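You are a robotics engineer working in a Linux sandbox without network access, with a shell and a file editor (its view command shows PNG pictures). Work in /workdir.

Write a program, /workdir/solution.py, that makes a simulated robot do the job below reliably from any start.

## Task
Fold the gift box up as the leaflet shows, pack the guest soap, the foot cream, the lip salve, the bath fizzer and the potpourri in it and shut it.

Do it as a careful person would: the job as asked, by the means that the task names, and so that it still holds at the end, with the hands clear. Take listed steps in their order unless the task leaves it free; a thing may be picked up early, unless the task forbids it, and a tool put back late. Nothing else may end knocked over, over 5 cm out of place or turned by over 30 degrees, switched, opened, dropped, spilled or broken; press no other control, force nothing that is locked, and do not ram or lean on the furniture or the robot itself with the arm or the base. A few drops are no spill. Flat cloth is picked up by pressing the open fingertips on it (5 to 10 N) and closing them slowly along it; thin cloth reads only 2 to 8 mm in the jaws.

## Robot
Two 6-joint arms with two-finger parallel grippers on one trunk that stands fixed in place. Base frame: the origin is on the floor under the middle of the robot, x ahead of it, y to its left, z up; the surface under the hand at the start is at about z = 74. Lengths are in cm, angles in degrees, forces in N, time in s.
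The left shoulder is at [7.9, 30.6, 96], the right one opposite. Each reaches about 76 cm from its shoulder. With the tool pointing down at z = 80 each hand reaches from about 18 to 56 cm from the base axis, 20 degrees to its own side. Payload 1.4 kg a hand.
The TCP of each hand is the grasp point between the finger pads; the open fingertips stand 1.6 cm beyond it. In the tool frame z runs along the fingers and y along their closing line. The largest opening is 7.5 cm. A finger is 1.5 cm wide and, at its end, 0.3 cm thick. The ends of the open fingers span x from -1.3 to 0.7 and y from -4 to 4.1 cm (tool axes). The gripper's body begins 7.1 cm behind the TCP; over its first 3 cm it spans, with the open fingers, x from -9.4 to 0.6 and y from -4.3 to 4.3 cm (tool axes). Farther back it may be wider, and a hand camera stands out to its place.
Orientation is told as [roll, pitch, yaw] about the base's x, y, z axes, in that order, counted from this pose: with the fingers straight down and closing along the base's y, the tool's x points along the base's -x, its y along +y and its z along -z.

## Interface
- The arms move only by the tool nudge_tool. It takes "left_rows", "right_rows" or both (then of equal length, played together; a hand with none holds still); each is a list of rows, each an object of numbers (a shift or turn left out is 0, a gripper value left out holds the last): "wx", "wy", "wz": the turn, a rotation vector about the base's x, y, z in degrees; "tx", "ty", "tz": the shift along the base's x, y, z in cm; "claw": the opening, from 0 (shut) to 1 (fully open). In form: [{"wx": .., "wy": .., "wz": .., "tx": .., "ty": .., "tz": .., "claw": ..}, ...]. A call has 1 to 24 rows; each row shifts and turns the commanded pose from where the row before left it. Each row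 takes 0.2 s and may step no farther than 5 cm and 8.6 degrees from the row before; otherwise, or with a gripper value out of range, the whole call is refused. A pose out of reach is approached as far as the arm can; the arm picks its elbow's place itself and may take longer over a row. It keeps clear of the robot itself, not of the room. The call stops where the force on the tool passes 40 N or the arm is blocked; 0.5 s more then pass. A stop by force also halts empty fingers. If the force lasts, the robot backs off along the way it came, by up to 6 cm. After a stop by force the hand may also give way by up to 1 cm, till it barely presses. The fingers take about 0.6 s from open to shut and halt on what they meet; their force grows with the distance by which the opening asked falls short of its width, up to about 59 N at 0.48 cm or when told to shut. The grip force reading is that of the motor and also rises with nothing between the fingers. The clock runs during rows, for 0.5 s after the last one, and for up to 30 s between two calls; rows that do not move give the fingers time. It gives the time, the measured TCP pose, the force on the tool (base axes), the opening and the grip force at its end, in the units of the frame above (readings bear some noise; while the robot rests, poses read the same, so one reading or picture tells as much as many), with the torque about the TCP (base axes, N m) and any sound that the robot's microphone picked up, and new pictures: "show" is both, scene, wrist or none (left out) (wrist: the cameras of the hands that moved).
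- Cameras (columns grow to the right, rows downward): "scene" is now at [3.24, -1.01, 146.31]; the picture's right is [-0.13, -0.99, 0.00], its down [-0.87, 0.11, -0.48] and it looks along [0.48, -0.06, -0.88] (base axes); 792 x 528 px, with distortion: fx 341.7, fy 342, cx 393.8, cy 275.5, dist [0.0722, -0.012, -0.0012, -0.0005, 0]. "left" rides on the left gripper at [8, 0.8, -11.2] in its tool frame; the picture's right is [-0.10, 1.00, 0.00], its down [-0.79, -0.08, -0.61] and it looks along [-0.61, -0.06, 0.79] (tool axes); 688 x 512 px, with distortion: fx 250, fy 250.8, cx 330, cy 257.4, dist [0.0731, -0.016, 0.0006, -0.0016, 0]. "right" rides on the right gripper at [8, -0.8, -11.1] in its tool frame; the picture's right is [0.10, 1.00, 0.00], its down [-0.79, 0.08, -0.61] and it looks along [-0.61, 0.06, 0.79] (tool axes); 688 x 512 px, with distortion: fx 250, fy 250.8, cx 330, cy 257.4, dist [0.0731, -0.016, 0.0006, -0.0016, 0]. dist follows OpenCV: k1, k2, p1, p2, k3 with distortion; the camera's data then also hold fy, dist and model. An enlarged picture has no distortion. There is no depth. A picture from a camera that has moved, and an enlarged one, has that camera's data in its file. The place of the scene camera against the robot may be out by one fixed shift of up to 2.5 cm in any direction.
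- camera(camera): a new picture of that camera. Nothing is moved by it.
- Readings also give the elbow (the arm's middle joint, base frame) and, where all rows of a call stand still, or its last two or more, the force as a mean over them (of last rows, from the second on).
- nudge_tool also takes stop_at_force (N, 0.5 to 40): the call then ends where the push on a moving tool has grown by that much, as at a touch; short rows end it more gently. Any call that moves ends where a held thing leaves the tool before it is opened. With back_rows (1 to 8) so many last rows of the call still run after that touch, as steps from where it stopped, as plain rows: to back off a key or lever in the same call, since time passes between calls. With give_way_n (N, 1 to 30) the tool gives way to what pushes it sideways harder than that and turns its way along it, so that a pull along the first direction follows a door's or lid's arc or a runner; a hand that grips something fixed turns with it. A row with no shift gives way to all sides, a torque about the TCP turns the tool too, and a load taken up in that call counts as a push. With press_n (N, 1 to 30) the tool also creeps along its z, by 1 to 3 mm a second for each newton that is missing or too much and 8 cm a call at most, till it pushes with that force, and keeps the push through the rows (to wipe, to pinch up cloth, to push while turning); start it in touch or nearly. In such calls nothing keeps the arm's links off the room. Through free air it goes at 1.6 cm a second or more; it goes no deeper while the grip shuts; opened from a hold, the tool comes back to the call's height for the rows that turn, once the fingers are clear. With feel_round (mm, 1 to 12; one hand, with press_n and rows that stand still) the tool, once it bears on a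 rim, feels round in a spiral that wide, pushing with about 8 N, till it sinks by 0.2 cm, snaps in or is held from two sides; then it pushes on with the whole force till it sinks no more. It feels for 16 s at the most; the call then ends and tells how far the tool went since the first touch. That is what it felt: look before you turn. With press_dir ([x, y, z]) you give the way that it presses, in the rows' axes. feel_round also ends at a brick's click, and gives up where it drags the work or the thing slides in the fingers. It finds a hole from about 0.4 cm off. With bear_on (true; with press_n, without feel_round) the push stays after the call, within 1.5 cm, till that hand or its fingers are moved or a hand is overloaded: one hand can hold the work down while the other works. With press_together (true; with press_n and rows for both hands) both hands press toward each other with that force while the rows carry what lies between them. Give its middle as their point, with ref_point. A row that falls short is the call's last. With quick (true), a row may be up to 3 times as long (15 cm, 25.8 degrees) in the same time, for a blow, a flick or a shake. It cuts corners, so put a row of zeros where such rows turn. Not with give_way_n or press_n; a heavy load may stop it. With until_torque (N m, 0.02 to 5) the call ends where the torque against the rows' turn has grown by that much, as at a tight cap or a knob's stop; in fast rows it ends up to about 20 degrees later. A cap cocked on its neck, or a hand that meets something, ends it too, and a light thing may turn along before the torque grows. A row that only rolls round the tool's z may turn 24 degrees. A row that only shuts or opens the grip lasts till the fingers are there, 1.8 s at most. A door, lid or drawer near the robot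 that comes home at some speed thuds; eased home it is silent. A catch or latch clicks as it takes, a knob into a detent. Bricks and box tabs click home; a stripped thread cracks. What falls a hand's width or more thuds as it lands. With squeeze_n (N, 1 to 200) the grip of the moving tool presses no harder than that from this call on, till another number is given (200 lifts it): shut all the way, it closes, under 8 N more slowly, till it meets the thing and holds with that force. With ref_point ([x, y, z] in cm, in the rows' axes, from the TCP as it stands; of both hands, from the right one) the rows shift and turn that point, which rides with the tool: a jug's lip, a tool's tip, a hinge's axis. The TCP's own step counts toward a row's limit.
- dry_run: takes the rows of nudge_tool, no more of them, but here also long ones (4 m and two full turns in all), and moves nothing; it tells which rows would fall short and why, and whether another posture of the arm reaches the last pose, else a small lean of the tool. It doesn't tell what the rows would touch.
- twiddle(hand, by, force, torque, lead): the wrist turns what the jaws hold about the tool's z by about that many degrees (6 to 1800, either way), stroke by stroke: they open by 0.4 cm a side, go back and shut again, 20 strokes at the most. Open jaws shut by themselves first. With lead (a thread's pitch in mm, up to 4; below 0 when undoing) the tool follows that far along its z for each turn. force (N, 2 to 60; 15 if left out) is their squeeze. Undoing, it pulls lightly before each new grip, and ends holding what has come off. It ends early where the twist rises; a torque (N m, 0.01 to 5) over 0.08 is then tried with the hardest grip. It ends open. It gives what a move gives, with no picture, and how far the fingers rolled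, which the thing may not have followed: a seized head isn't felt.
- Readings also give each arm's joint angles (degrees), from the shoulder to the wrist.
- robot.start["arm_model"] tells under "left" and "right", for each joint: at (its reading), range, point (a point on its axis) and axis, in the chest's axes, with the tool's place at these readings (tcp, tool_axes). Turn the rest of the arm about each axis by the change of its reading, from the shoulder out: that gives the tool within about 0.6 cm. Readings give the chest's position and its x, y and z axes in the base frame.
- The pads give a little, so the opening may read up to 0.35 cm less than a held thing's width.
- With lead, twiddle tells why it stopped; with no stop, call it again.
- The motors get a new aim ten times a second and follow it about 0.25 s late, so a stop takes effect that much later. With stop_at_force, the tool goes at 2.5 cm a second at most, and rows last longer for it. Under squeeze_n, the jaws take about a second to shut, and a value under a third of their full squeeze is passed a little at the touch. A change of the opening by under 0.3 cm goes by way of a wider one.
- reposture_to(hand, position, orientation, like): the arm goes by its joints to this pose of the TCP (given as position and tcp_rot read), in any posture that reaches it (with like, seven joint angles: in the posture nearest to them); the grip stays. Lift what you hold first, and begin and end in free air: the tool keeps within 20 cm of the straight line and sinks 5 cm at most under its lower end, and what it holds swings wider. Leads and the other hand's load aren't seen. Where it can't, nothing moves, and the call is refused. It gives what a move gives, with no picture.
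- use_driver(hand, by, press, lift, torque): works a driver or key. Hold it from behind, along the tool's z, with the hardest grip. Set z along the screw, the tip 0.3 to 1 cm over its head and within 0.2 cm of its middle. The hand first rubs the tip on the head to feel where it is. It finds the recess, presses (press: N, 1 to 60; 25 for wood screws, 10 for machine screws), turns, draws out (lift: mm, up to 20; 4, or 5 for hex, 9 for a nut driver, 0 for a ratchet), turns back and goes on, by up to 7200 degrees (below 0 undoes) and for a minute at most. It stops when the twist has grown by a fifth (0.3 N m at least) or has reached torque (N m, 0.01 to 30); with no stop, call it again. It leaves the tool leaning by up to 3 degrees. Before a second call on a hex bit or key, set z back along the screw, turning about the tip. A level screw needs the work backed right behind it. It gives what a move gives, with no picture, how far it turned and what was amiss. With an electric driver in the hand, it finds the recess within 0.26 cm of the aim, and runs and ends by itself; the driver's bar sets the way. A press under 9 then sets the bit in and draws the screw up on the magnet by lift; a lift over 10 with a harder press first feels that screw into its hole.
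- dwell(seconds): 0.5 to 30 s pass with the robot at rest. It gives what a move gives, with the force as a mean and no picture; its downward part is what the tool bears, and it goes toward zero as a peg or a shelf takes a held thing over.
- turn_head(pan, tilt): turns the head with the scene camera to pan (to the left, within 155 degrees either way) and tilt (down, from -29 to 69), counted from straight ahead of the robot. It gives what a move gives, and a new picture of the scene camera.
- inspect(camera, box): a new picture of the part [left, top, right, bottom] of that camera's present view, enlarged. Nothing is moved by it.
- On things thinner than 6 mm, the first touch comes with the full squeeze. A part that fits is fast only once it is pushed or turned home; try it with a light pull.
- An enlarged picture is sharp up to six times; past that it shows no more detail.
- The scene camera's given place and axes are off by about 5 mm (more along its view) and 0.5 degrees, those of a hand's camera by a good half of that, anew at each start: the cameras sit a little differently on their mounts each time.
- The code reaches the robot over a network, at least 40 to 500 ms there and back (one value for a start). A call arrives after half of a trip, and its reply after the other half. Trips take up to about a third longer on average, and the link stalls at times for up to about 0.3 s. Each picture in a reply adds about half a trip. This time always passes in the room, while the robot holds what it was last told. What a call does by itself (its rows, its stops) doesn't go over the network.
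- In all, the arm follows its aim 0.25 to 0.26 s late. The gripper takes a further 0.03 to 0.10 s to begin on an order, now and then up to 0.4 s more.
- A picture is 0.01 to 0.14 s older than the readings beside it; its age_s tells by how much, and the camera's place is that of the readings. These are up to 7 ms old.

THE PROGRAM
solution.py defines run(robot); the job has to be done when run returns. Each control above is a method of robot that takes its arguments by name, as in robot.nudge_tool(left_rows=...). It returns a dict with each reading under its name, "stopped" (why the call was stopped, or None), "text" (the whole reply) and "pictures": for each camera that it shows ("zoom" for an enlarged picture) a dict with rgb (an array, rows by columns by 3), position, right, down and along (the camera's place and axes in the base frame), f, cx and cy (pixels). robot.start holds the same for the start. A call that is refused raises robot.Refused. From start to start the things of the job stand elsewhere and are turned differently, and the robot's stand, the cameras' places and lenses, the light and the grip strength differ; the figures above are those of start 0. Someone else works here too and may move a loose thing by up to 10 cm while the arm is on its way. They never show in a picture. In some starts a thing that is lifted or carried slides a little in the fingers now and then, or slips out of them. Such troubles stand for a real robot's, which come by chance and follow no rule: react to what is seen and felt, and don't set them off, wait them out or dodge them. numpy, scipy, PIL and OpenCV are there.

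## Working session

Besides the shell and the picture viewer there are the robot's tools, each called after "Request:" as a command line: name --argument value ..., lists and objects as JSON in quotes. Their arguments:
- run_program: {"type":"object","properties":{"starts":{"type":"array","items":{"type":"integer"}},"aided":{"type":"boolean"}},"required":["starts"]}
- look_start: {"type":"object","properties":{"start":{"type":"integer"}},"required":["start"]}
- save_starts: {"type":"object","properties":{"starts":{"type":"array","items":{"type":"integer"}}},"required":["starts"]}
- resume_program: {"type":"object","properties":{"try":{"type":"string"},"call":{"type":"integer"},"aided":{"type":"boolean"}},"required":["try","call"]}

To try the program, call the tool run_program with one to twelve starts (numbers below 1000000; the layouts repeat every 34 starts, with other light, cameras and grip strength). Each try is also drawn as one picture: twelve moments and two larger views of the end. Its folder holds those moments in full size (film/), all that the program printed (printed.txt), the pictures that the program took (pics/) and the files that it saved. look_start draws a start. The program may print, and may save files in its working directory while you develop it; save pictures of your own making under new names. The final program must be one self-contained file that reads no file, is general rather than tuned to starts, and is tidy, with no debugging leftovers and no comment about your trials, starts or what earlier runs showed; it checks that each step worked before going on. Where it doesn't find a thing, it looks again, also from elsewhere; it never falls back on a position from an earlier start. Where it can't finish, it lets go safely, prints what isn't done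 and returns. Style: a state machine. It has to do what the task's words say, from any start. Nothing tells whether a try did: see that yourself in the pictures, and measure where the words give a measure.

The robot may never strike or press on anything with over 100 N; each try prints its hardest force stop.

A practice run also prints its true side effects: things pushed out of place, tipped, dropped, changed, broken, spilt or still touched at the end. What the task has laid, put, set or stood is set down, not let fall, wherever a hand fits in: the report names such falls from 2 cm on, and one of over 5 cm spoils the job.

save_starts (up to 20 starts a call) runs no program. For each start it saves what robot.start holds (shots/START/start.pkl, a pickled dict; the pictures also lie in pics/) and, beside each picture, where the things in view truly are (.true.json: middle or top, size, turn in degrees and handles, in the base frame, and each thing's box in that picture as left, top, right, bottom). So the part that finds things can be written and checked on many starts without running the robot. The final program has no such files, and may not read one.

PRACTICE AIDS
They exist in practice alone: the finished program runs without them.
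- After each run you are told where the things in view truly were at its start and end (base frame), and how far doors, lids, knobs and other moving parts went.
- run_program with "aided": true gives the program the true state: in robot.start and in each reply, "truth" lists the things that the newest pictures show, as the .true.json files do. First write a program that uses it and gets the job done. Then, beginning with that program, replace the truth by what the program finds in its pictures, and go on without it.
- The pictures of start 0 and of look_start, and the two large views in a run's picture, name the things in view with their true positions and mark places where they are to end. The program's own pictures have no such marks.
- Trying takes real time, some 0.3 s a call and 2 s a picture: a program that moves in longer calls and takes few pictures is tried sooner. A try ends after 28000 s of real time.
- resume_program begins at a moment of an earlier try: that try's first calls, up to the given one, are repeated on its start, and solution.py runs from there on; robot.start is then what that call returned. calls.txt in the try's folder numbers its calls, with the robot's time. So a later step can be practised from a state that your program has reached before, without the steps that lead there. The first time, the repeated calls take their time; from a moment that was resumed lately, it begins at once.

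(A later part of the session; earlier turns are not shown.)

View /workdir/pics/m.png

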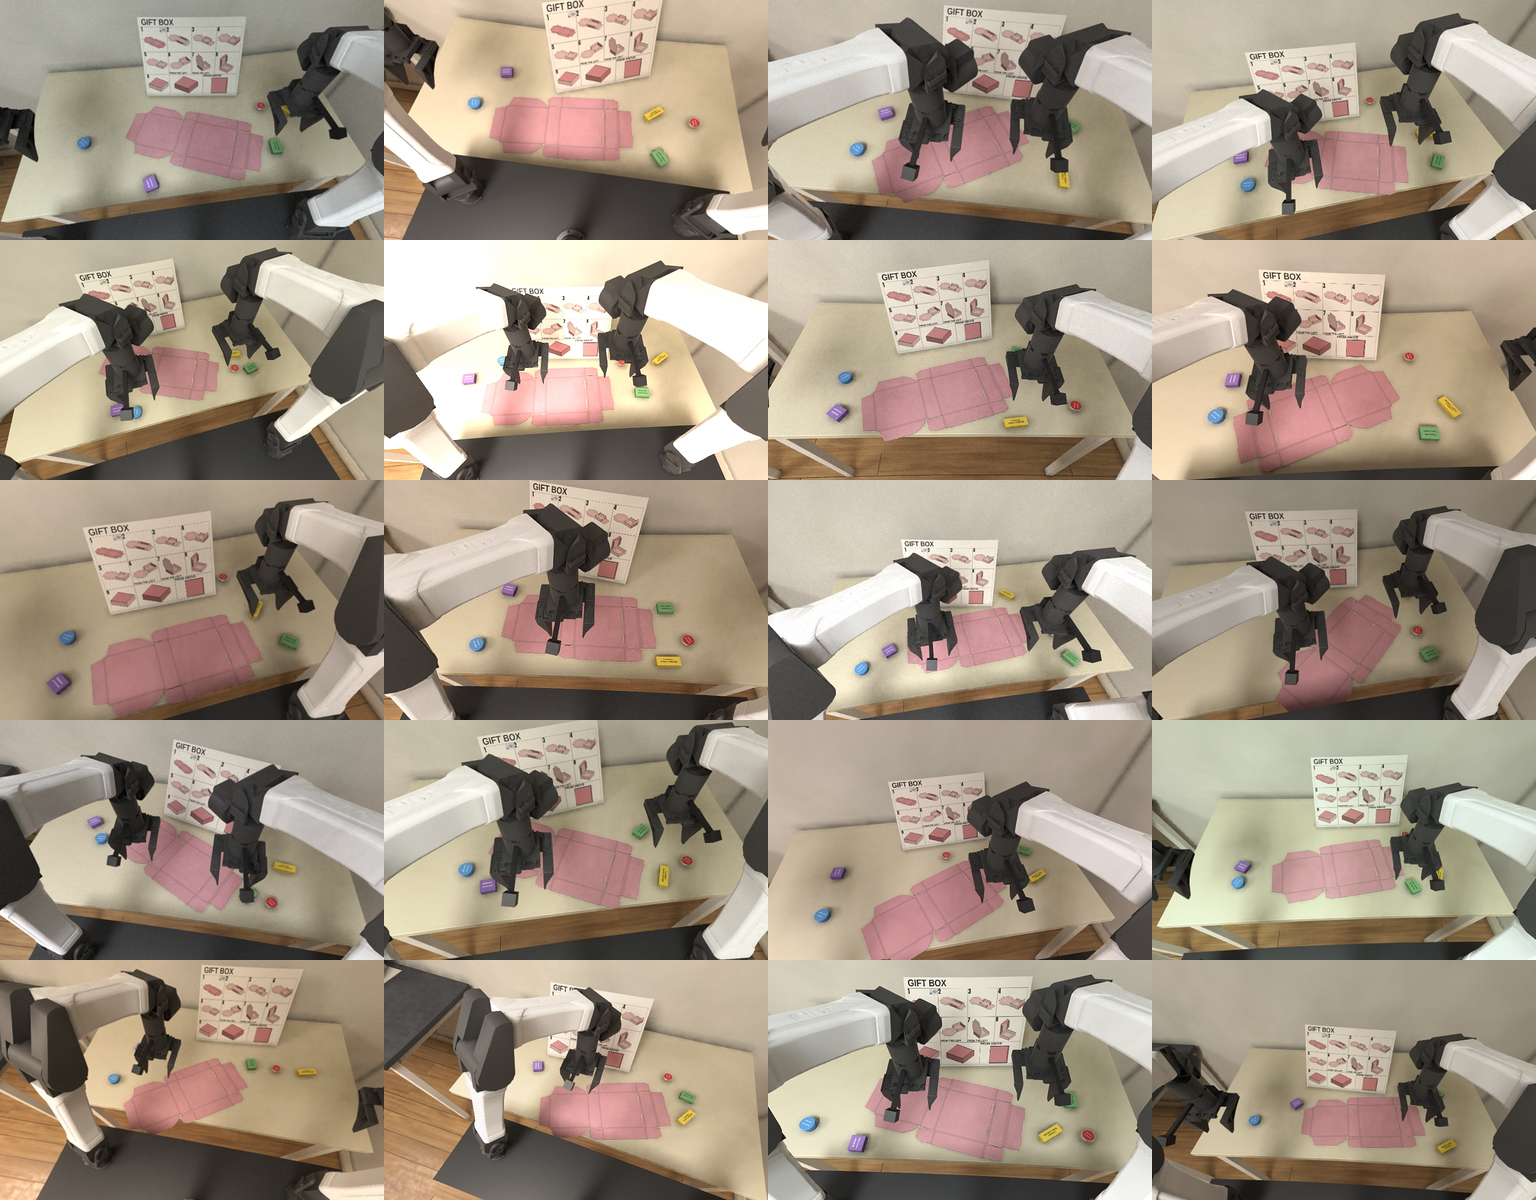

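```bash
cd /workdir; ls
```

```text
__pycache__
bite.py
dbg.py
geo.py
kin.py
last.sh
lib0.py
lib1.py
lid.sh
mont.py
motion.py
pics
rect.py
runs
shots
solution.py
start0
steps.py
sum.py
sysid.py
t.py
vis.py
```

```bash
cd /workdir; cat motion.py; cat dbg.py
```

```text
import numpy as np
from scipy.spatial.transform import Rotation

UP = np.array([0., 0., 1.])
TOOL_DOWN = np.diag([-1., 1., -1.])
TIP = np.array([-0.3, 0., 1.6])
OPEN = 7.5
JOINTS = [0, 1, 3, 4, 5, 6]
JOINT_STIFFNESS = np.array([80., 80., 80., 10., 10., 10.])
JOINT_LAG = np.array([.23, .58, .54, .42, .42, .4])
JOINT_SAG = np.array([0., 0., .2, -.12, 0., 0.])


def unit(v):
    v = np.asarray(v, float)
    return v / np.linalg.norm(v)


def turn(vector):
    """Rotation matrix of a rotation vector in degrees."""
    return Rotation.from_rotvec(np.radians(vector)).as_matrix()


def turn_of(matrix):
    return np.degrees(Rotation.from_matrix(matrix).as_rotvec())


def cosd(a):
    return np.cos(np.radians(a))


def sind(a):
    return np.sin(np.radians(a))


def tool_axes(along, camera_side):
    """Tool orientation with the fingers along one vector and the hand camera toward the other."""
    z = unit(along)
    x = unit(camera_side - z * (z @ np.asarray(camera_side, float)))
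    return np.column_stack([x, np.cross(z, x), z])


class Trouble(Exception):
    """A step did not go as planned."""


class Arm:
    """Kinematics of one arm, the pose wanted of its fingertips and the command that yields it."""

    def __init__(self, start, name):
        model = start['arm_model'][name]
        chest = np.array(start['chest position'])
        self.name = name
        self.side = 1 if name == 'left' else -1
        self.q_model = np.array(model['at'])[JOINTS]
        self.low, self.high = np.array(model['range'], float)[JOINTS].T
        self.low[2] = 15
        self.points = np.array(model['point'])[JOINTS] + chest
        self.axes = np.array([unit(a) for a in np.array(model['axis'])[JOINTS]])
        self.cross = [np.cross(np.eye(3), a) for a in self.axes]
        self.model_R = Rotation.from_matrix(np.array(model['tool_axes']).T).as_matrix()
        self.model_tip = np.array(model['tcp']) + chest + self.model_R @ TIP
        self.read(start)
        self.width = min(OPEN, self.opening)
        self.restart()

    def read(self, reply):
        self.seen_R = Rotation.from_euler('xyz', reply[self.name + '_tcp_rot'], degrees=True).as_matrix() @ TOOL_DOWN
        self.seen_tip = np.array(reply[self.name + '_position']) + self.seen_R @ TIP
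        self.seen_q = np.array(reply[self.name + '_joint angles'])[JOINTS]
        self.felt = np.array(reply[self.name + '_force'])
        self.opening = reply[self.name + '_grip_width']

    def restart(self):
        """Take the measured pose as both the wanted and the commanded one."""
        self.q, self.tip, self.R = self.seen_q, self.seen_tip, self.seen_R
        self.command = self.tip - self.R @ TIP, self.R
        self.load = np.zeros(6)
        self.heading = np.zeros(6)

    def forward(self, q):
        """Fingertip, tool axes, and each joint's axis and place."""
        R, shift, axes, points = np.eye(3), np.zeros(3), [], []
        for axis, point, K, angle in zip(self.axes, self.points, self.cross, np.radians(q - self.q_model)):
            axes.append(R @ axis)
            points.append(R @ point + shift)
            R = R @ (np.eye(3) + np.sin(angle) * K + (1 - np.cos(angle)) * K @ K)
            shift = points[-1] - R @ point
        return R @ self.model_tip + shift, R @ self.model_R, np.array(axes), np.array(points)

    def inverse(self, tip, R, q, margin=2.):
        """Joint angles for a pose, and what is missed in cm and degrees. The place counts for more than the turn."""
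        low, high = self.low + margin, self.high - margin
        q = np.clip(q, low, high)
        for _ in range(50):
            at, axes_now, axes, points = self.forward(q)
            error = np.r_[tip - at, 3 * np.radians(turn_of(R @ axes_now.T))]
            J = np.vstack([np.cross(axes, at - points).T, 3 * axes.T])
            for _ in range(2):
                step = np.degrees(np.linalg.solve(J.T @ J + .3 * np.eye(6), J.T @ error))
                J[:, ((q <= low) & (step < 0)) | ((q >= high) & (step > 0))] = 0
            if abs(step).max() < .02:
                break
            q = np.clip(q + step * min(1, 12 / abs(step).max()), low, high)
        return q, np.linalg.norm(error[:3]), np.degrees(np.linalg.norm(error[3:]) / 3)

    def posture(self, tip, R, margin=2.):
        """Like inverse, but from neutral postures instead of the present one."""
        bearing = np.degrees(np.arctan2(*(tip - self.points[0])[1::-1]))
        tries = [self.inverse(tip, R, np.array([bearing, 30, 85, 50, 90, roll]), margin) for roll in (-60, 60)]
        return min(tries, key=lambda found: found[1] + found[2] / 10)

    def row(self, q, width, load):
        """The row that brings the soft joints to q while the fingertips exert this force (N) and moment (N cm)."""
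        self.heading = np.clip(self.heading + (q - self.q) / .3, -1, 1)
        self.q = q
        tip, _, axes, points = self.forward(q)
        spring = np.degrees((np.cross(axes, tip - points) @ load[:3] + axes @ load[3:]) / 100 / JOINT_STIFFNESS)
        aim = np.clip(q + spring + JOINT_LAG * self.heading - JOINT_SAG, self.low + .7, self.high - .7)
        tip, R = self.forward(aim)[:2]
        shift, spin = tip - R @ TIP - self.command[0], turn_of(R @ self.command[1].T)
        share = 1 / max(1, np.linalg.norm(shift) / 4.9, np.linalg.norm(spin) / 8.5)
        self.command = self.command[0] + share * shift, turn(share * spin) @ self.command[1]
        values = [*share * shift, *share * spin, np.clip(width / OPEN, 0, 1)]
        return dict(zip(('tx', 'ty', 'tz', 'wx', 'wy', 'wz', 'claw'), map(float, values)))


class Aim:
    """A way point of one hand. What is left out stays as it is."""

    def __init__(self, tip=None, R=None, width=None, force=None, lever=(0, 0, 0)):
        self.values = tip, R, width, None if force is None else np.r_[force, np.cross(lever, force)]

    def resolve(self, arm):
        now = arm.tip, arm.R, arm.width, arm.load
        return [old if new is None else np.array(new, float) for new, old in zip(self.values, now)]


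STAY = Aim()
NO_FORCE = np.zeros(3)


class Body:
    """Moves the two arms."""

    def __init__(self, robot):
        self.robot = robot
        self.left, self.right = self.arms = [Arm(robot.start, name) for name in ('left', 'right')]
        self.reply = robot.start

    def move(self, paths, step=2., swing=7., **options):
        """Straight lines through the way points {arm: [Aim, ...]}, at most step cm and swing degrees a row."""
        rows = {arm: [] for arm in paths}
        for i in range(max(map(len, paths.values()))):
            goals = {arm: (path[i] if i < len(path) else STAY).resolve(arm) for arm, path in paths.items()}
            count = max(max(np.linalg.norm(tip - arm.tip) / step, np.linalg.norm(turn_of(R @ arm.R.T)) / swing,
                            np.linalg.norm((load - arm.load)[:3]) / 4) for arm, (tip, R, _, load) in goals.items())
            count = max(1, int(np.ceil(count - 1e-6)))
            for arm, (tip, R, width, load) in goals.items():
                spin = turn_of(R @ arm.R.T)
                for t in np.arange(1, count + 1) / count:
                    q, arm.missed_cm, arm.missed_deg = arm.inverse(arm.tip + (tip - arm.tip) * t, turn(spin * t) @ arm.R, arm.q)
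                    rows[arm].append(arm.row(q, arm.width + (width - arm.width) * t, arm.load + (load - arm.load) * t))
                arm.tip, arm.R, arm.width, arm.load = tip, R, width, load
        self.send(rows, options)

    def travel(self, aims, **options):
        """Through free air by the joints, to {arm: Aim}."""
        goals = {arm: aim.resolve(arm) for arm, aim in aims.items()}
        ends = {arm: arm.posture(*goal[:2])[0] for arm, goal in goals.items()}
        count = 2
        for arm, end in ends.items():
            poses = [arm.forward(q)[:2] for q in np.linspace(arm.q, end, 9)]
            for (a, A), (b, B) in zip(poses, poses[1:]):
                count = max(count, 8 * np.linalg.norm(b - a) / 3.8, 8 * np.linalg.norm(turn_of(B @ A.T)) / 7.5)
        count = int(np.ceil(count))
        rows = {}
        for arm, (tip, R, width, _) in goals.items():
            floor = min(arm.tip[2], tip[2])
            rows[arm] = []
            for q in np.linspace(arm.q, ends[arm], count + 1)[1:]:
                at, axes = arm.forward(q)[:2]
                if at[2] < floor:
                    q = arm.inverse(np.r_[at[:2], floor], axes, q)[0]
                rows[arm].append(arm.row(q, width, np.zeros(6)))
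            arm.tip, arm.R, arm.width, arm.load = tip, R, width, np.zeros(6)
        self.send(rows, options)

    def send(self, rows, options):
        for first in range(0, max(map(len, rows.values())), 24):
            part = {arm.name + '_rows': own[first:first + 24] for arm, own in rows.items()}
            self.hear(self.robot.nudge_tool(**part, **options))
            short = [text for key, text in self.reply.items() if 'out of reach' in key]
            if self.reply['stopped'] or short:
                for arm in rows:
                    arm.restart()
                raise Trouble(self.reply['stopped'] or short[0])

    def hear(self, reply):
        self.reply = reply
        for arm in self.arms:
            arm.read(reply)
# practice-only helpers
import os,builtins,numpy as np
from motion import *
np.set_printoptions(suppress=True,precision=2,linewidth=200)
START=int(os.getcwd().split('start')[-1].split('_')[0]) if 'start' in os.getcwd() else 0
_f=None
def log(*a):
    global _f
    if _f is None: _f=open('log.txt','w')
    builtins.print(*a,file=_f,flush=True)
AB={'left side':'Ls','right side':'Rs','left front ear':'Lfe','right front ear':'Rfe','left back ear':'Lbe','right back ear':'Rbe','front wall':'fw','wall top':'top','inner wall':'in','back wall':'bw','lid':'lid','left lid wing':'Lw','right lid wing':'Rw','lid flap':'flap'}
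class DBody(Body):
    def __init__(s,robot):
        super().__init__(robot);s.T={};s.n=0;s.upd(robot.start);s.cam=None
    def upd(s,r):
        s.now={t['name'].replace('gift box ',''):t for t in r.get('truth',[])}
        if 'lid' in s.now and 'gift box' in s.now and 'back wall' not in s.now:
            t=s.now['gift box'];p=turn(-UP*t['yaw'])@(np.array(s.now['lid']['pivot'])-t['centre']);s.now['back wall']={'now':np.degrees(np.arctan2(p[2],p[1]-9.17))}
        s.T.update(s.now)
    def hear(s,r):
        super().hear(r);s.upd(r);s.n+=1
        ex={k:v for k,v in r.items() if not k.startswith(('left_','right_','chest','head','left joints','right joints','stops so')) and k not in('text','time','truth','pictures') and v}
        if ex: log('  !!',s.n,ex)
    def st(s,tag='',arms=(),box=None):
        o=f'[{s.n}] {tag}'
        for a in arms:
            L=(lambda v:box.axes.T@v) if box else (lambda v:v)
            e=a.forward(a.q)
            o+=f' {a.name[0]}:{np.round(L(a.seen_tip-(box.centre if box else 0)),1)} e{np.round(L(a.seen_tip-a.tip),1)} r{np.round(L(turn_of(a.seen_R@a.R.T))).astype(int)} F{np.round(L(a.felt)).astype(int)} w{a.opening:.2f} g{s.reply[a.name+"_grasp_force"]:.0f}'
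            if np.linalg.norm(turn_of(e[1]@a.R.T))>1: o+=f' MISS{np.round(a.q).astype(int)}'
        if 'gift box' in s.now: b=s.now['gift box'];o+=f' box{b["centre"]}{b["yaw"]:.0f}'+(f' t{b["tilt"]}' if b['tilt'] else '')
        o+=' '+' '.join(f'{v}={s.now[k]["now"]:.0f}' for k,v in AB.items() if abs(s.now.get(k,{}).get('now',0))>0.9)
        log(' '.join(o.split()).replace('[ ','['))
    def zoom(s,P,w=200):
        if s.cam is None:
            s.cam=s.robot.start['pictures'].get('scene')
            if s.cam is None: s.cam=s.robot.camera(camera='scene')['pictures']['scene'];s.n+=1
        c=s.cam;d=np.array(P)-c['position'];u=c['f']*(d@c['right'])/(d@c['along'])+c['cx'];v=c['f']*(d@c['down'])/(d@c['along'])+c['cy']
        u=np.clip(u,w/2,792-w/2);v=np.clip(v,w/3,528-w/3)
        r=s.robot.inspect(camera='scene',box=[int(u-w/2),int(v-w/3),int(u+w/2),int(v+w/3)]);s.n+=1;s.upd(r)
        return r['pictures']['zoom']
    def tipzoom(s,arm,y,w=120):
        sg=arm.side;d=np.array([0.3,y,1.2])-[8,.8*sg,-11.15];r=np.array([-.1*sg,1,0]);dn=np.array([-.79,-.08*sg,-.61]);al=np.array([-.61,-.06*sg,.79])
        u=330+250*(d@r)/(d@al);v=257+250*(d@dn)/(d@al)
        r=s.robot.inspect(camera=arm.name,box=[int(u-w/2),int(v-w/3),int(u+w/2),int(v+w/3)]);s.n+=1
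    def box(s):
        t=s.T['gift box'];y=t['yaw']
        return Frame(np.array(t['centre'][:2]+[74.]),y)
class Frame:
    def __init__(s,c,yaw):
        s.centre=c;s.axes=turn(UP*yaw)
        if abs(yaw)>90: s.axes=s.axes@np.diag([-1.,1,1])
    def at(s,*p): return s.centre+s.axes@np.array(p if len(p)>1 else p[0],float)
    def aim(s,p=None,z=None,x=None,w=None,F=None,lever=(0,0,0)):
        return Aim(None if p is None else s.at(p),None if z is None else tool_axes(s.axes@np.array(z,float),s.axes@np.array(x,float)),w,None if F is None else s.axes@np.array(F,float),s.axes@np.array(lever,float))
```

```bash
cd /workdir; cat steps.py; cat solution.py; cat last.sh lid.sh mont.py kin.py vis.py
```

```text
from dbg import *
X,Y=np.eye(3)[:2]
class Fold:
    """hand poses in the plane across one hinge"""
    def __init__(s,b,arm,f,out,cam,along,lean=0):
        s.b,s.arm,s.f,s.out,s.cam,s.along,s.lean=b,arm,f,out,cam,along,lean
    def dir(s,a): return s.out*cosd(a)+UP*sind(a)
    def pose(s,p,tilt,w=None,F=None):
        u=s.dir(90-tilt)
        return s.f.aim(s.along+p+u*.9*abs(sind(s.lean)),-(u*cosd(s.lean)+s.cam*sind(s.lean)),s.cam,w,F)
    def outer(s,p,tilt,w,F=None,lean=None,yaw=0):
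        lean=s.lean if lean is None else lean
        u=s.dir(90-tilt);c=s.cam*cosd(yaw)+s.dir(-tilt)*sind(yaw);n=s.dir(-tilt)*cosd(yaw)-s.cam*sind(yaw)
        x=c*cosd(lean)-u*sind(lean)
        return s.f.aim(s.along+p+.9*x-n*w/2,-(u*cosd(lean)+c*sind(lean)),x,w,F)
    def seen(s): return s.f.axes.T@(s.arm.seen_tip-s.f.centre)
    def st(s,t): s.b.st(t,[s.arm],s.f)
    def catch(s,reach,radius,H=4):
        b,arm,out=s.b,s.arm,s.out
        p=out*(reach+1.3);k=dict(lean=-5,yaw=10)
        b.travel({arm:s.outer(p+6*UP,7,7.5,**k)})
        b.move({arm:[s.outer(p+UP,7,7.5,**k)]})
        b.move({arm:[s.outer(p,7,7.5,**k),s.outer(p,7,7.5,-3*UP,**k),s.outer(out*(reach-1),7,7.5,-2*UP-H*out,**k),STAY]},step=.4);s.st('touch')
        x=s.seen()@out+3.5
        pivot=out*(min(x,reach)-radius)+.15*UP
        def at(a,t,e,off,w,F,**k): return s.outer(pivot+s.dir(a)*(radius-off)-s.dir(90-t)*e,t,w,F,**k)
        F=-H*out+.5*UP;a=90/radius
        b.move({arm:[at(0,7,.15,1,7.5,F,**k),at(a,7,.15,1,7.5,F,**k),at(a,9,.15,1,7.5,F,yaw=10),at(2*a,12,.15,1,7.5,F)]},step=.6);s.st('rocked')
        return at
    def lift(s,reach,radius,slope,tilt,H=4):
        b,arm,out=s.b,s.arm,s.out;at=s.catch(reach,radius,H)
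        b.move({arm:[at(20,14,.3,.5,7.5,-H*out+UP)]},step=.8);s.st('20')
        b.move({arm:[at(30,16,.5,0,6,-H*out+UP)]},step=.8);s.st('30')
        F=-2*s.dir(-tilt)
        b.move({arm:[at(slope,tilt,2.6,0,3.5,F)]},step=.8);s.st('up')
        b.move({arm:[at(slope,tilt,2.6,0,0,F),STAY,STAY]},step=.4,squeeze_n=200);s.st('grip')
        if arm.opening<.05: raise Trouble('missed')
    def held(s,hinge,a,rho=1.9): return s.pose(hinge+s.dir(a)*rho,90-a,0,0*UP)
def hold(b,arm,f,p,N=14,lean=20,F=0*UP):
    P=f.at(p);d=unit((P-arm.points[0])*[1,1,0])
    R=tool_axes(d*sind(lean)-UP*cosd(lean),-d)
    b.travel({arm:Aim(P+8*UP,R,0)})
    b.move({arm:[Aim(P+1.3*UP)]})
    b.move({arm:[Aim(P+.4*UP),Aim(force=-N*UP+f.axes@F)]},step=.4)
def unhold(b,arm,h=8): b.move({arm:[Aim(force=0*UP),Aim(arm.tip+h*UP)]})
park=lambda a:Aim([28,36*a.side,94],TOOL_DOWN)
def ear(b,arm,f,sx,sy,side,flip,b0,top,rho,u=3.0,a0=-25):
    up=sx*X*cosd(side)+UP*sind(side);inn=-sx*X*sind(side)+UP*cosd(side)
    C=np.array([8.66*sx,8.82*sy,.15])
    def P(be,u,w=None,turn=None):
        d=lambda a:sy*Y*cosd(a)+inn*sind(a)
        return f.aim(C+up*u+d(be)*rho,-up,flip*d(be if turn is None else turn),w)
    b.travel({arm:P(a0,9,4.5,b0)})
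    b.move({arm:[P(a0,u,4.5,b0),STAY,P(b0,u,0),STAY,STAY]},step=1.2);b.st('grip',[arm],f)
    b.move({arm:[P(e,u) for e in np.linspace(b0,top,12)[1:]]});b.hear(b.robot.dwell(seconds=3));b.st('top',[arm],f)
    b.move({arm:[P(e,u) for e in np.linspace(top,90,5)[1:]]+[Aim(width=2.5),STAY,P(90,9)]});b.st('rest',[arm],f)

def front(b,arm,f):
    n=Fold(b,arm,f,-Y,-X,.9*X,22);at=n.catch(19.85,10.7,5);out=-Y
    b.move({arm:[at(30,10,.3,.5,6,-4*out+UP),at(50,5,.3,0,4,-3*out+UP)]},step=.8);n.st('50')
    b.move({arm:[at(70,0,.3,0,3,-2.5*out),at(88,0,.5,0,3,-2.5*out)]},step=.8);n.st('88')
    n.lean=0;n.along=0*X
    H=9.17*out+.15*UP
    T=H+5.09*UP
    def spot(al,r=3.8): return T-.68*out*max(0,min(1,(al-60)/30))+n.dir(90+al)*(r-.68*max(0,min(1,(al-60)/30)))+n.dir(al)*.15
    def first(al,F,w=4): return n.pose(spot(al)-out*w/2,0,w,-F*n.dir(al))
    b.move({arm:[first(15,3),first(30,5)]},step=.8);n.st('30')
    b.move({arm:[first(45,5.5),first(60,5.5)]},step=.8);n.st('60')
    b.move({arm:[first(75,6),first(90,8)]},step=.8);b.hear(b.robot.dwell(seconds=5));n.st('90');b.zoom(f.at(0,-5,2),200)
    b.move({arm:[first(60,2),first(30,0),first(0,0),n.pose(H+2.5*out+9*UP,0),n.pose(H+2.5*out+13*UP,0)]},step=1.2);n.st('rest')
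    second(b,arm,f)
def second(b,arm,f):
    n=Fold(b,arm,f,-Y,-X,0*X,0);out=-Y;H=9.17*out+.15*UP
    def inner(o,z,t,w,F): return n.pose(H+o*out+z*UP+n.dir(-t)*w/2,t,w,F)
    b.move({arm:[inner(5.5,12,15,5,0*UP),inner(5,7,15,5,0*UP),inner(2.5,7,15,5,0*UP),inner(0,7.2,15,5,-1.5*out)]},step=1);n.st('a')
    b.move({arm:[inner(-3,6.4,15,5,-2*out-2*UP)]},step=.8);n.st('b')
    b.move({arm:[inner(-3.8,5.1,15,5,-6*UP)]},step=.6);n.st('c')
    b.move({arm:[inner(-3.7,3.8,10,4.2,-10*UP)]},step=.4);n.st('d');b.zoom(f.at(0,-5,2),200)
    b.move({arm:[inner(-3.1,2.6,5,3.4,-9*UP)]},step=.4);n.st('e')
    b.move({arm:[inner(-2.2,1.9,0,2.4,-6*UP)]},step=.4);n.st('f')
    b.move({arm:[inner(-.35,1.5,0,0,-3*UP),STAY]},step=.4);n.st('g');b.hear(b.robot.dwell(seconds=3));n.st('g')
    b.move({arm:[Aim(width=4,force=0*UP),STAY,Aim(arm.tip+10*UP)]});n.st('h')

def push_over(b,arm,f,out,cam,along,rest=70,N=14,r=3.4,lean=15):
    n=Fold(b,arm,f,out,cam,along,lean);H=8.66*out+.15*UP
    def at(a,F): return n.pose(H+n.dir(a)*r+n.dir(a-90)*.15+.3*out,0,0,F*n.dir(a+90))
    b.travel({arm:n.pose(H+4*out+8*UP,0,0)})
    b.move({arm:[n.pose(H+4*out+r*UP,0),at(90,2),at(110,4),at(130,6)]},step=1);n.st('130')
    b.move({arm:[at(150,N),STAY]},step=1);b.hear(b.robot.dwell(seconds=8));n.st('150')
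    b.move({arm:[at(150,4),at(120,2),at(90,0),n.pose(H+2*out+r*UP,0),n.pose(H+2*out+9*UP,0)]},step=1.5);n.st('rest')

def seat(b,arm,f):
    b.travel({arm:f.aim([0,-8.9,10],[0,.1,-1],-Y,7.5)})
    b.move({arm:[f.aim([0,-8.9,6.2])]});b.move({arm:[f.aim([0,-8.9,5.4]),f.aim(F=-13*UP),STAY]},step=.4);b.st('seat',[arm],f)
    b.move({arm:[f.aim(F=0*UP),f.aim([0,-8.9,10])]});b.st('seated',[arm],f)
def grip_front(b,arm,f,x=0,lean=25,N=8):
    z=[sind(lean),0,-cosd(lean)]
    b.travel({arm:f.aim([x,-8.85,9],z,-X,5)})
    b.move({arm:[f.aim([x,-8.85,2.5]),Aim(width=0),STAY,STAY,f.aim(F=-N*UP)]});b.st('wall',[arm],f)
def raise_lid(b,L,R,f):
    n=Fold(b,L,f,Y,-X,2.9*X,18);scoop(n,R,35.75)
    def at(a,t,w,F): return n.outer(11*Y+.15*UP+n.dir(a)*24.6-n.dir(90-t)*2.2,t,w,F)
    b.move({L:[at(20,35,7.5,-2*Y),at(35,40,7.5,-2*Y),at(45,40,0,0*Y),STAY,STAY]},step=1.2);n.st('grip')
    n.along=2*X;n.lean=20
    def P(bw,ld,rho=2,w=None,F=None): return n.pose(np.array([0,9.17,.15])+5.08*yz(bw)+17*yz(ld)+rho*yz(min(ld,100)),90-min(ld,100),w,F)
    b.move({L:[P(55,70),P(75,90),P(90,112)]});b.hear(b.robot.dwell(seconds=6));n.st('up')
    b.move({L:[P(60,112,F=-6*yz(112)),P(35,112),P(10,108,F=-8*yz(108))]},step=.8);b.hear(b.robot.dwell(seconds=4));n.st('knee');b.move({L:[P(38,85,F=0*UP),Aim(width=5),STAY,P(38,85,7)]});n.st('rest')
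def lid_now(b):
    b.zoom(b.box().at(0,13,5),40);b.st('lid now')
    return b.T['back wall']['now'],b.T['back wall']['now']+b.T['lid']['now']
def yz(a): return Y*cosd(a)+UP*sind(a)
def wing(b,arm,f,sx,b0,top,up=0):
    bw,ld=lid_now(b)
    def P(be,s=12.5,w=None,turn=None,up=0,rho=3):
        d=lambda a:sx*X*cosd(a)+yz(ld+up+90)*sind(a)
        return f.aim(np.array([8.2*sx,9.17,.15])+5.08*yz(bw+up)+s*yz(ld+up)+rho*d(be),-yz(ld+up),-d(be if turn is None else turn),w)
    b.travel({arm:P(0,24,6,b0)})
    b.move({arm:[P(0,12.5,6,b0),STAY,P(b0,w=0),STAY,STAY]},step=1.5);b.st('grip',[arm],f)
    b.move({arm:[P(b0+(top-b0)*t,up=up*t) for t in np.linspace(0,1,12)[1:]]});b.hear(b.robot.dwell(seconds=7));b.st('top',[arm],f);b.zoom(f.at(0,15,12),300)
    b.move({arm:[P(88+(top-88)*t,up=up*t) for t in np.linspace(1,0,6)[1:]]+[Aim(width=1.5),STAY,P(88,24)]});b.st('rest',[arm],f)
def flap(b,arm,f):
    bw,ld=lid_now(b);n=Fold(b,arm,f,Y,-X,0*X,15)
    def P(down,fd,rho=1.8,w=None): return n.pose(np.array([0,9.17,.15])+5.08*yz(bw-down)+17.32*yz(ld-down)+rho*yz(fd),90-fd,w)
    b.travel({arm:P(0,ld,8,6)})
    b.move({arm:[P(0,ld),Aim(width=0),STAY,STAY]});n.st('grip')
    b.move({arm:[P(30*t,ld+75*t) for t in np.linspace(0,1,6)[1:]]});n.st('flap');b.zoom(f.at(0,15,12),300)
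    b.move({arm:[P(0,ld+50),Aim(width=3),STAY,P(0,ld+50,8)]});n.st('rest')

def scoop(n,holder,reach,tilt=35,N=10,pitch=9,heel=9.3):
    b,arm,out,f=n.b,n.arm,n.out,n.f
    b.travel({arm:n.outer(out*(reach+1.5)+6*UP,tilt,7.5)})
    b.move({arm:[n.outer(out*(reach+1.5)+.8*UP,tilt,7.5)]})
    tip,R=holder.tip,holder.R;Q=turn(np.cross(f.axes@out,UP)*pitch);P=f.at(-heel*out)
    b.move({holder:[Aim(force=UP),Aim(P+Q@(tip-P)+UP,Q@R),STAY]},swing=4);n.st('pitched')
    b.move({arm:[n.outer(out*(reach-2.5)+.8*UP,tilt,7.5)]},step=1);n.st('under')
    b.move({arm:[n.outer(out*(reach-2)+2*UP,tilt,7.5)],holder:[Aim(tip,R),Aim(force=-N*UP)]},step=1,swing=4);n.st('down')

def shut(b,L,R,f):
    m=Fold(b,L,f,Y,-X,0*X,12);n=Fold(b,R,f,-Y,-X,0*X,12)
    def back(y,z,t,w=0,F=0*UP): return m.pose(y*Y+z*UP-m.dir(-t)*w/2,t,w,F)
    def fore(y,z,t,F=0*UP): return n.pose(y*Y+z*UP,t,0,F)
    def st(t): b.st(t,[L,R],f)
    grip_front(b,R,f,-3,35)
    b.travel({L:back(22,4,55)})
    b.move({L:[back(16,.8,55),back(13.2,1,55,0,1*UP),back(12.2,2.3,55,0,3*UP-3*Y),back(10.8,3.3,55,0,2*UP-5*Y),back(9.4,3.5,55,0,-7*Y)]},step=.8);b.hear(b.robot.dwell(seconds=6));st('bw up');b.zoom(f.at(0,3,8),240)
    b.move({L:[back(13.5,2.5,55)]},step=.8);b.move({R:[Aim(force=0*UP),Aim(width=3),STAY,Aim(R.tip+6*UP),Aim(R.tip+6*UP-6*Y)]});st('rest')
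    b.travel({R:fore(-13,8,45)});b.move({R:[fore(-11,3,45),fore(-9.6,3,45)]})
    b.move({L:[back(11,3,55,0,-3*Y),back(9.4,3,55,0,-8*Y)],R:[fore(-9.6,3,45,3*Y),fore(-9.6,3,45,8*Y)]},step=.8);st('again')
    b.move({L:[back(9.4,3,55,7.5,-7*Y)]});st('open');b.zoom(f.at(0,3,8),240)
    b.move({L:[back(9.4,3,36,7.5,-3*Y-3*UP),STAY],R:[fore(-9.6,3,45,3*Y)]},swing=3);st('low');b.zoom(f.at(0,3,8),240)
    b.move({R:[fore(-13,4,40),fore(-12.5,6,0)],L:[back(9.4,3,36,7.5,-1*Y-3*UP)]});st('horn')
    b.move({R:[fore(-10.5,6,0),fore(-8.2,6,0,5*Y),STAY],L:[STAY,back(9.4,3,36,7.5,-5*Y-3*UP)]},step=.5);st('in');b.zoom(f.at(0,3,8),240)
    b.move({L:[back(9.4,3,24,7.5,-5*Y-10*UP),STAY]},swing=2);st('tuck');b.zoom(f.at(0,3,8),240)
    b.move({R:[fore(-10,6.5,0),fore(-10,11,10),fore(-6.5,11,20)],L:[back(9.4,3,24,7.5,-2*Y-8*UP)]});st('over')
    b.move({R:[fore(-6.5,5.4,20,-8*UP),STAY]},step=.6);b.hear(b.robot.dwell(seconds=5));st('pressed')
    b.move({L:[back(9.4,3,24,7.5),back(12,7,24,7.5),back(14,14,24,7.5)]});st('left off')
    b.move({R:[fore(-6.5,5.4,20),fore(-6.5,14,20)]});b.travel({a:park(a) for a in b.arms});b.zoom(f.at(0,0,3),160);b.st('end')
import sys; sys.path.insert(0,'/workdir')
from steps import *
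def run(robot):
    b=DBody(robot);v=START//34;L,R=b.left,b.right
    try:
        b.zoom([36,5,75],300)
        shut(b,L,R,b.box())
    except Trouble as e: b.st('TROUBLE')
for d in $(ls -d /workdir/runs/* | tail -${1:-1}); do echo "== $d"; cut -c1-${3:-200} $d/log.txt 2>/dev/null | tail -n ${2:-40}; tail -n 6 $d/printed.txt; done
sh last.sh ${1:-1} ${2:-50} 240 | sed 's/ [LR]w=1\b//g; s/ [LR][bf]e=[89].//g; s/ [LR]s=[89].//g; s/ fw=[89].//; s/ top=8. in=[0-9]*//'
import sys,glob,numpy as np,cv2
from PIL import Image
# mont.py run pattern cols width
run=sorted(glob.glob(f'runs/{sys.argv[1]}*'))[-1]
fs=sorted(f for p in sys.argv[2].split(',') for f in glob.glob(f'{run}/{p}'))
cols=int(sys.argv[3]) if len(sys.argv)>3 else 3;w=int(sys.argv[4]) if len(sys.argv)>4 else 520
if len(sys.argv)>5: a,b=sys.argv[5].split(':');fs=fs[int(a) if a else None:int(b) if b else None]
h=w*2//3;ims=[]
for f in fs:
    im=Image.open(f).convert('RGB');k=min(w/im.width,h/im.height);im=np.array(im.resize((int(im.width*k),int(im.height*k)),Image.LANCZOS))
    o=np.zeros((h,w,3),'u1');o[:im.shape[0],:im.shape[1]]=im
    cv2.putText(o,f.split('/')[-1][:-4],(3,14),0,.5,(0,0,255),2);ims.append(o)
while len(ims)%cols: ims.append(0*ims[0])
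Image.fromarray(np.vstack([np.hstack(ims[i:i+cols]) for i in range(0,len(ims),cols)])).save('pics/m.png');print(run,len(fs))
import pickle,numpy as np
from motion import *
np.set_printoptions(suppress=True,precision=1,linewidth=200)
st=pickle.load(open('/workdir/shots/1/start.pkl','rb'))
L,R=Arm(st,'left'),Arm(st,'right')
import json,numpy as np,cv2
from PIL import Image
def load(p):
    c=json.load(open(p+'.json')); c['rgb']=np.array(Image.open(p+'.png').convert('RGB'))
    for k in('position','right','down','along'): c[k]=np.array(c[k],float)
    return c
def proj(c,P):
    d=np.asarray(P,float)-c['position'];z=d@c['along'];x=d@c['right']/z;y=d@c['down']/z
    if c.get('dist') is not None:
        k1,k2,p1,p2,k3=c['dist'];r=x*x+y*y;s=1+k1*r+k2*r*r+k3*r**3
        x,y=x*s+2*p1*x*y+p2*(r+2*x*x),y*s+p1*(r+2*y*y)+2*p2*x*y
    return np.stack([c['f']*x+c['cx'],c.get('fy',c['f'])*y+c['cy']],-1)
```

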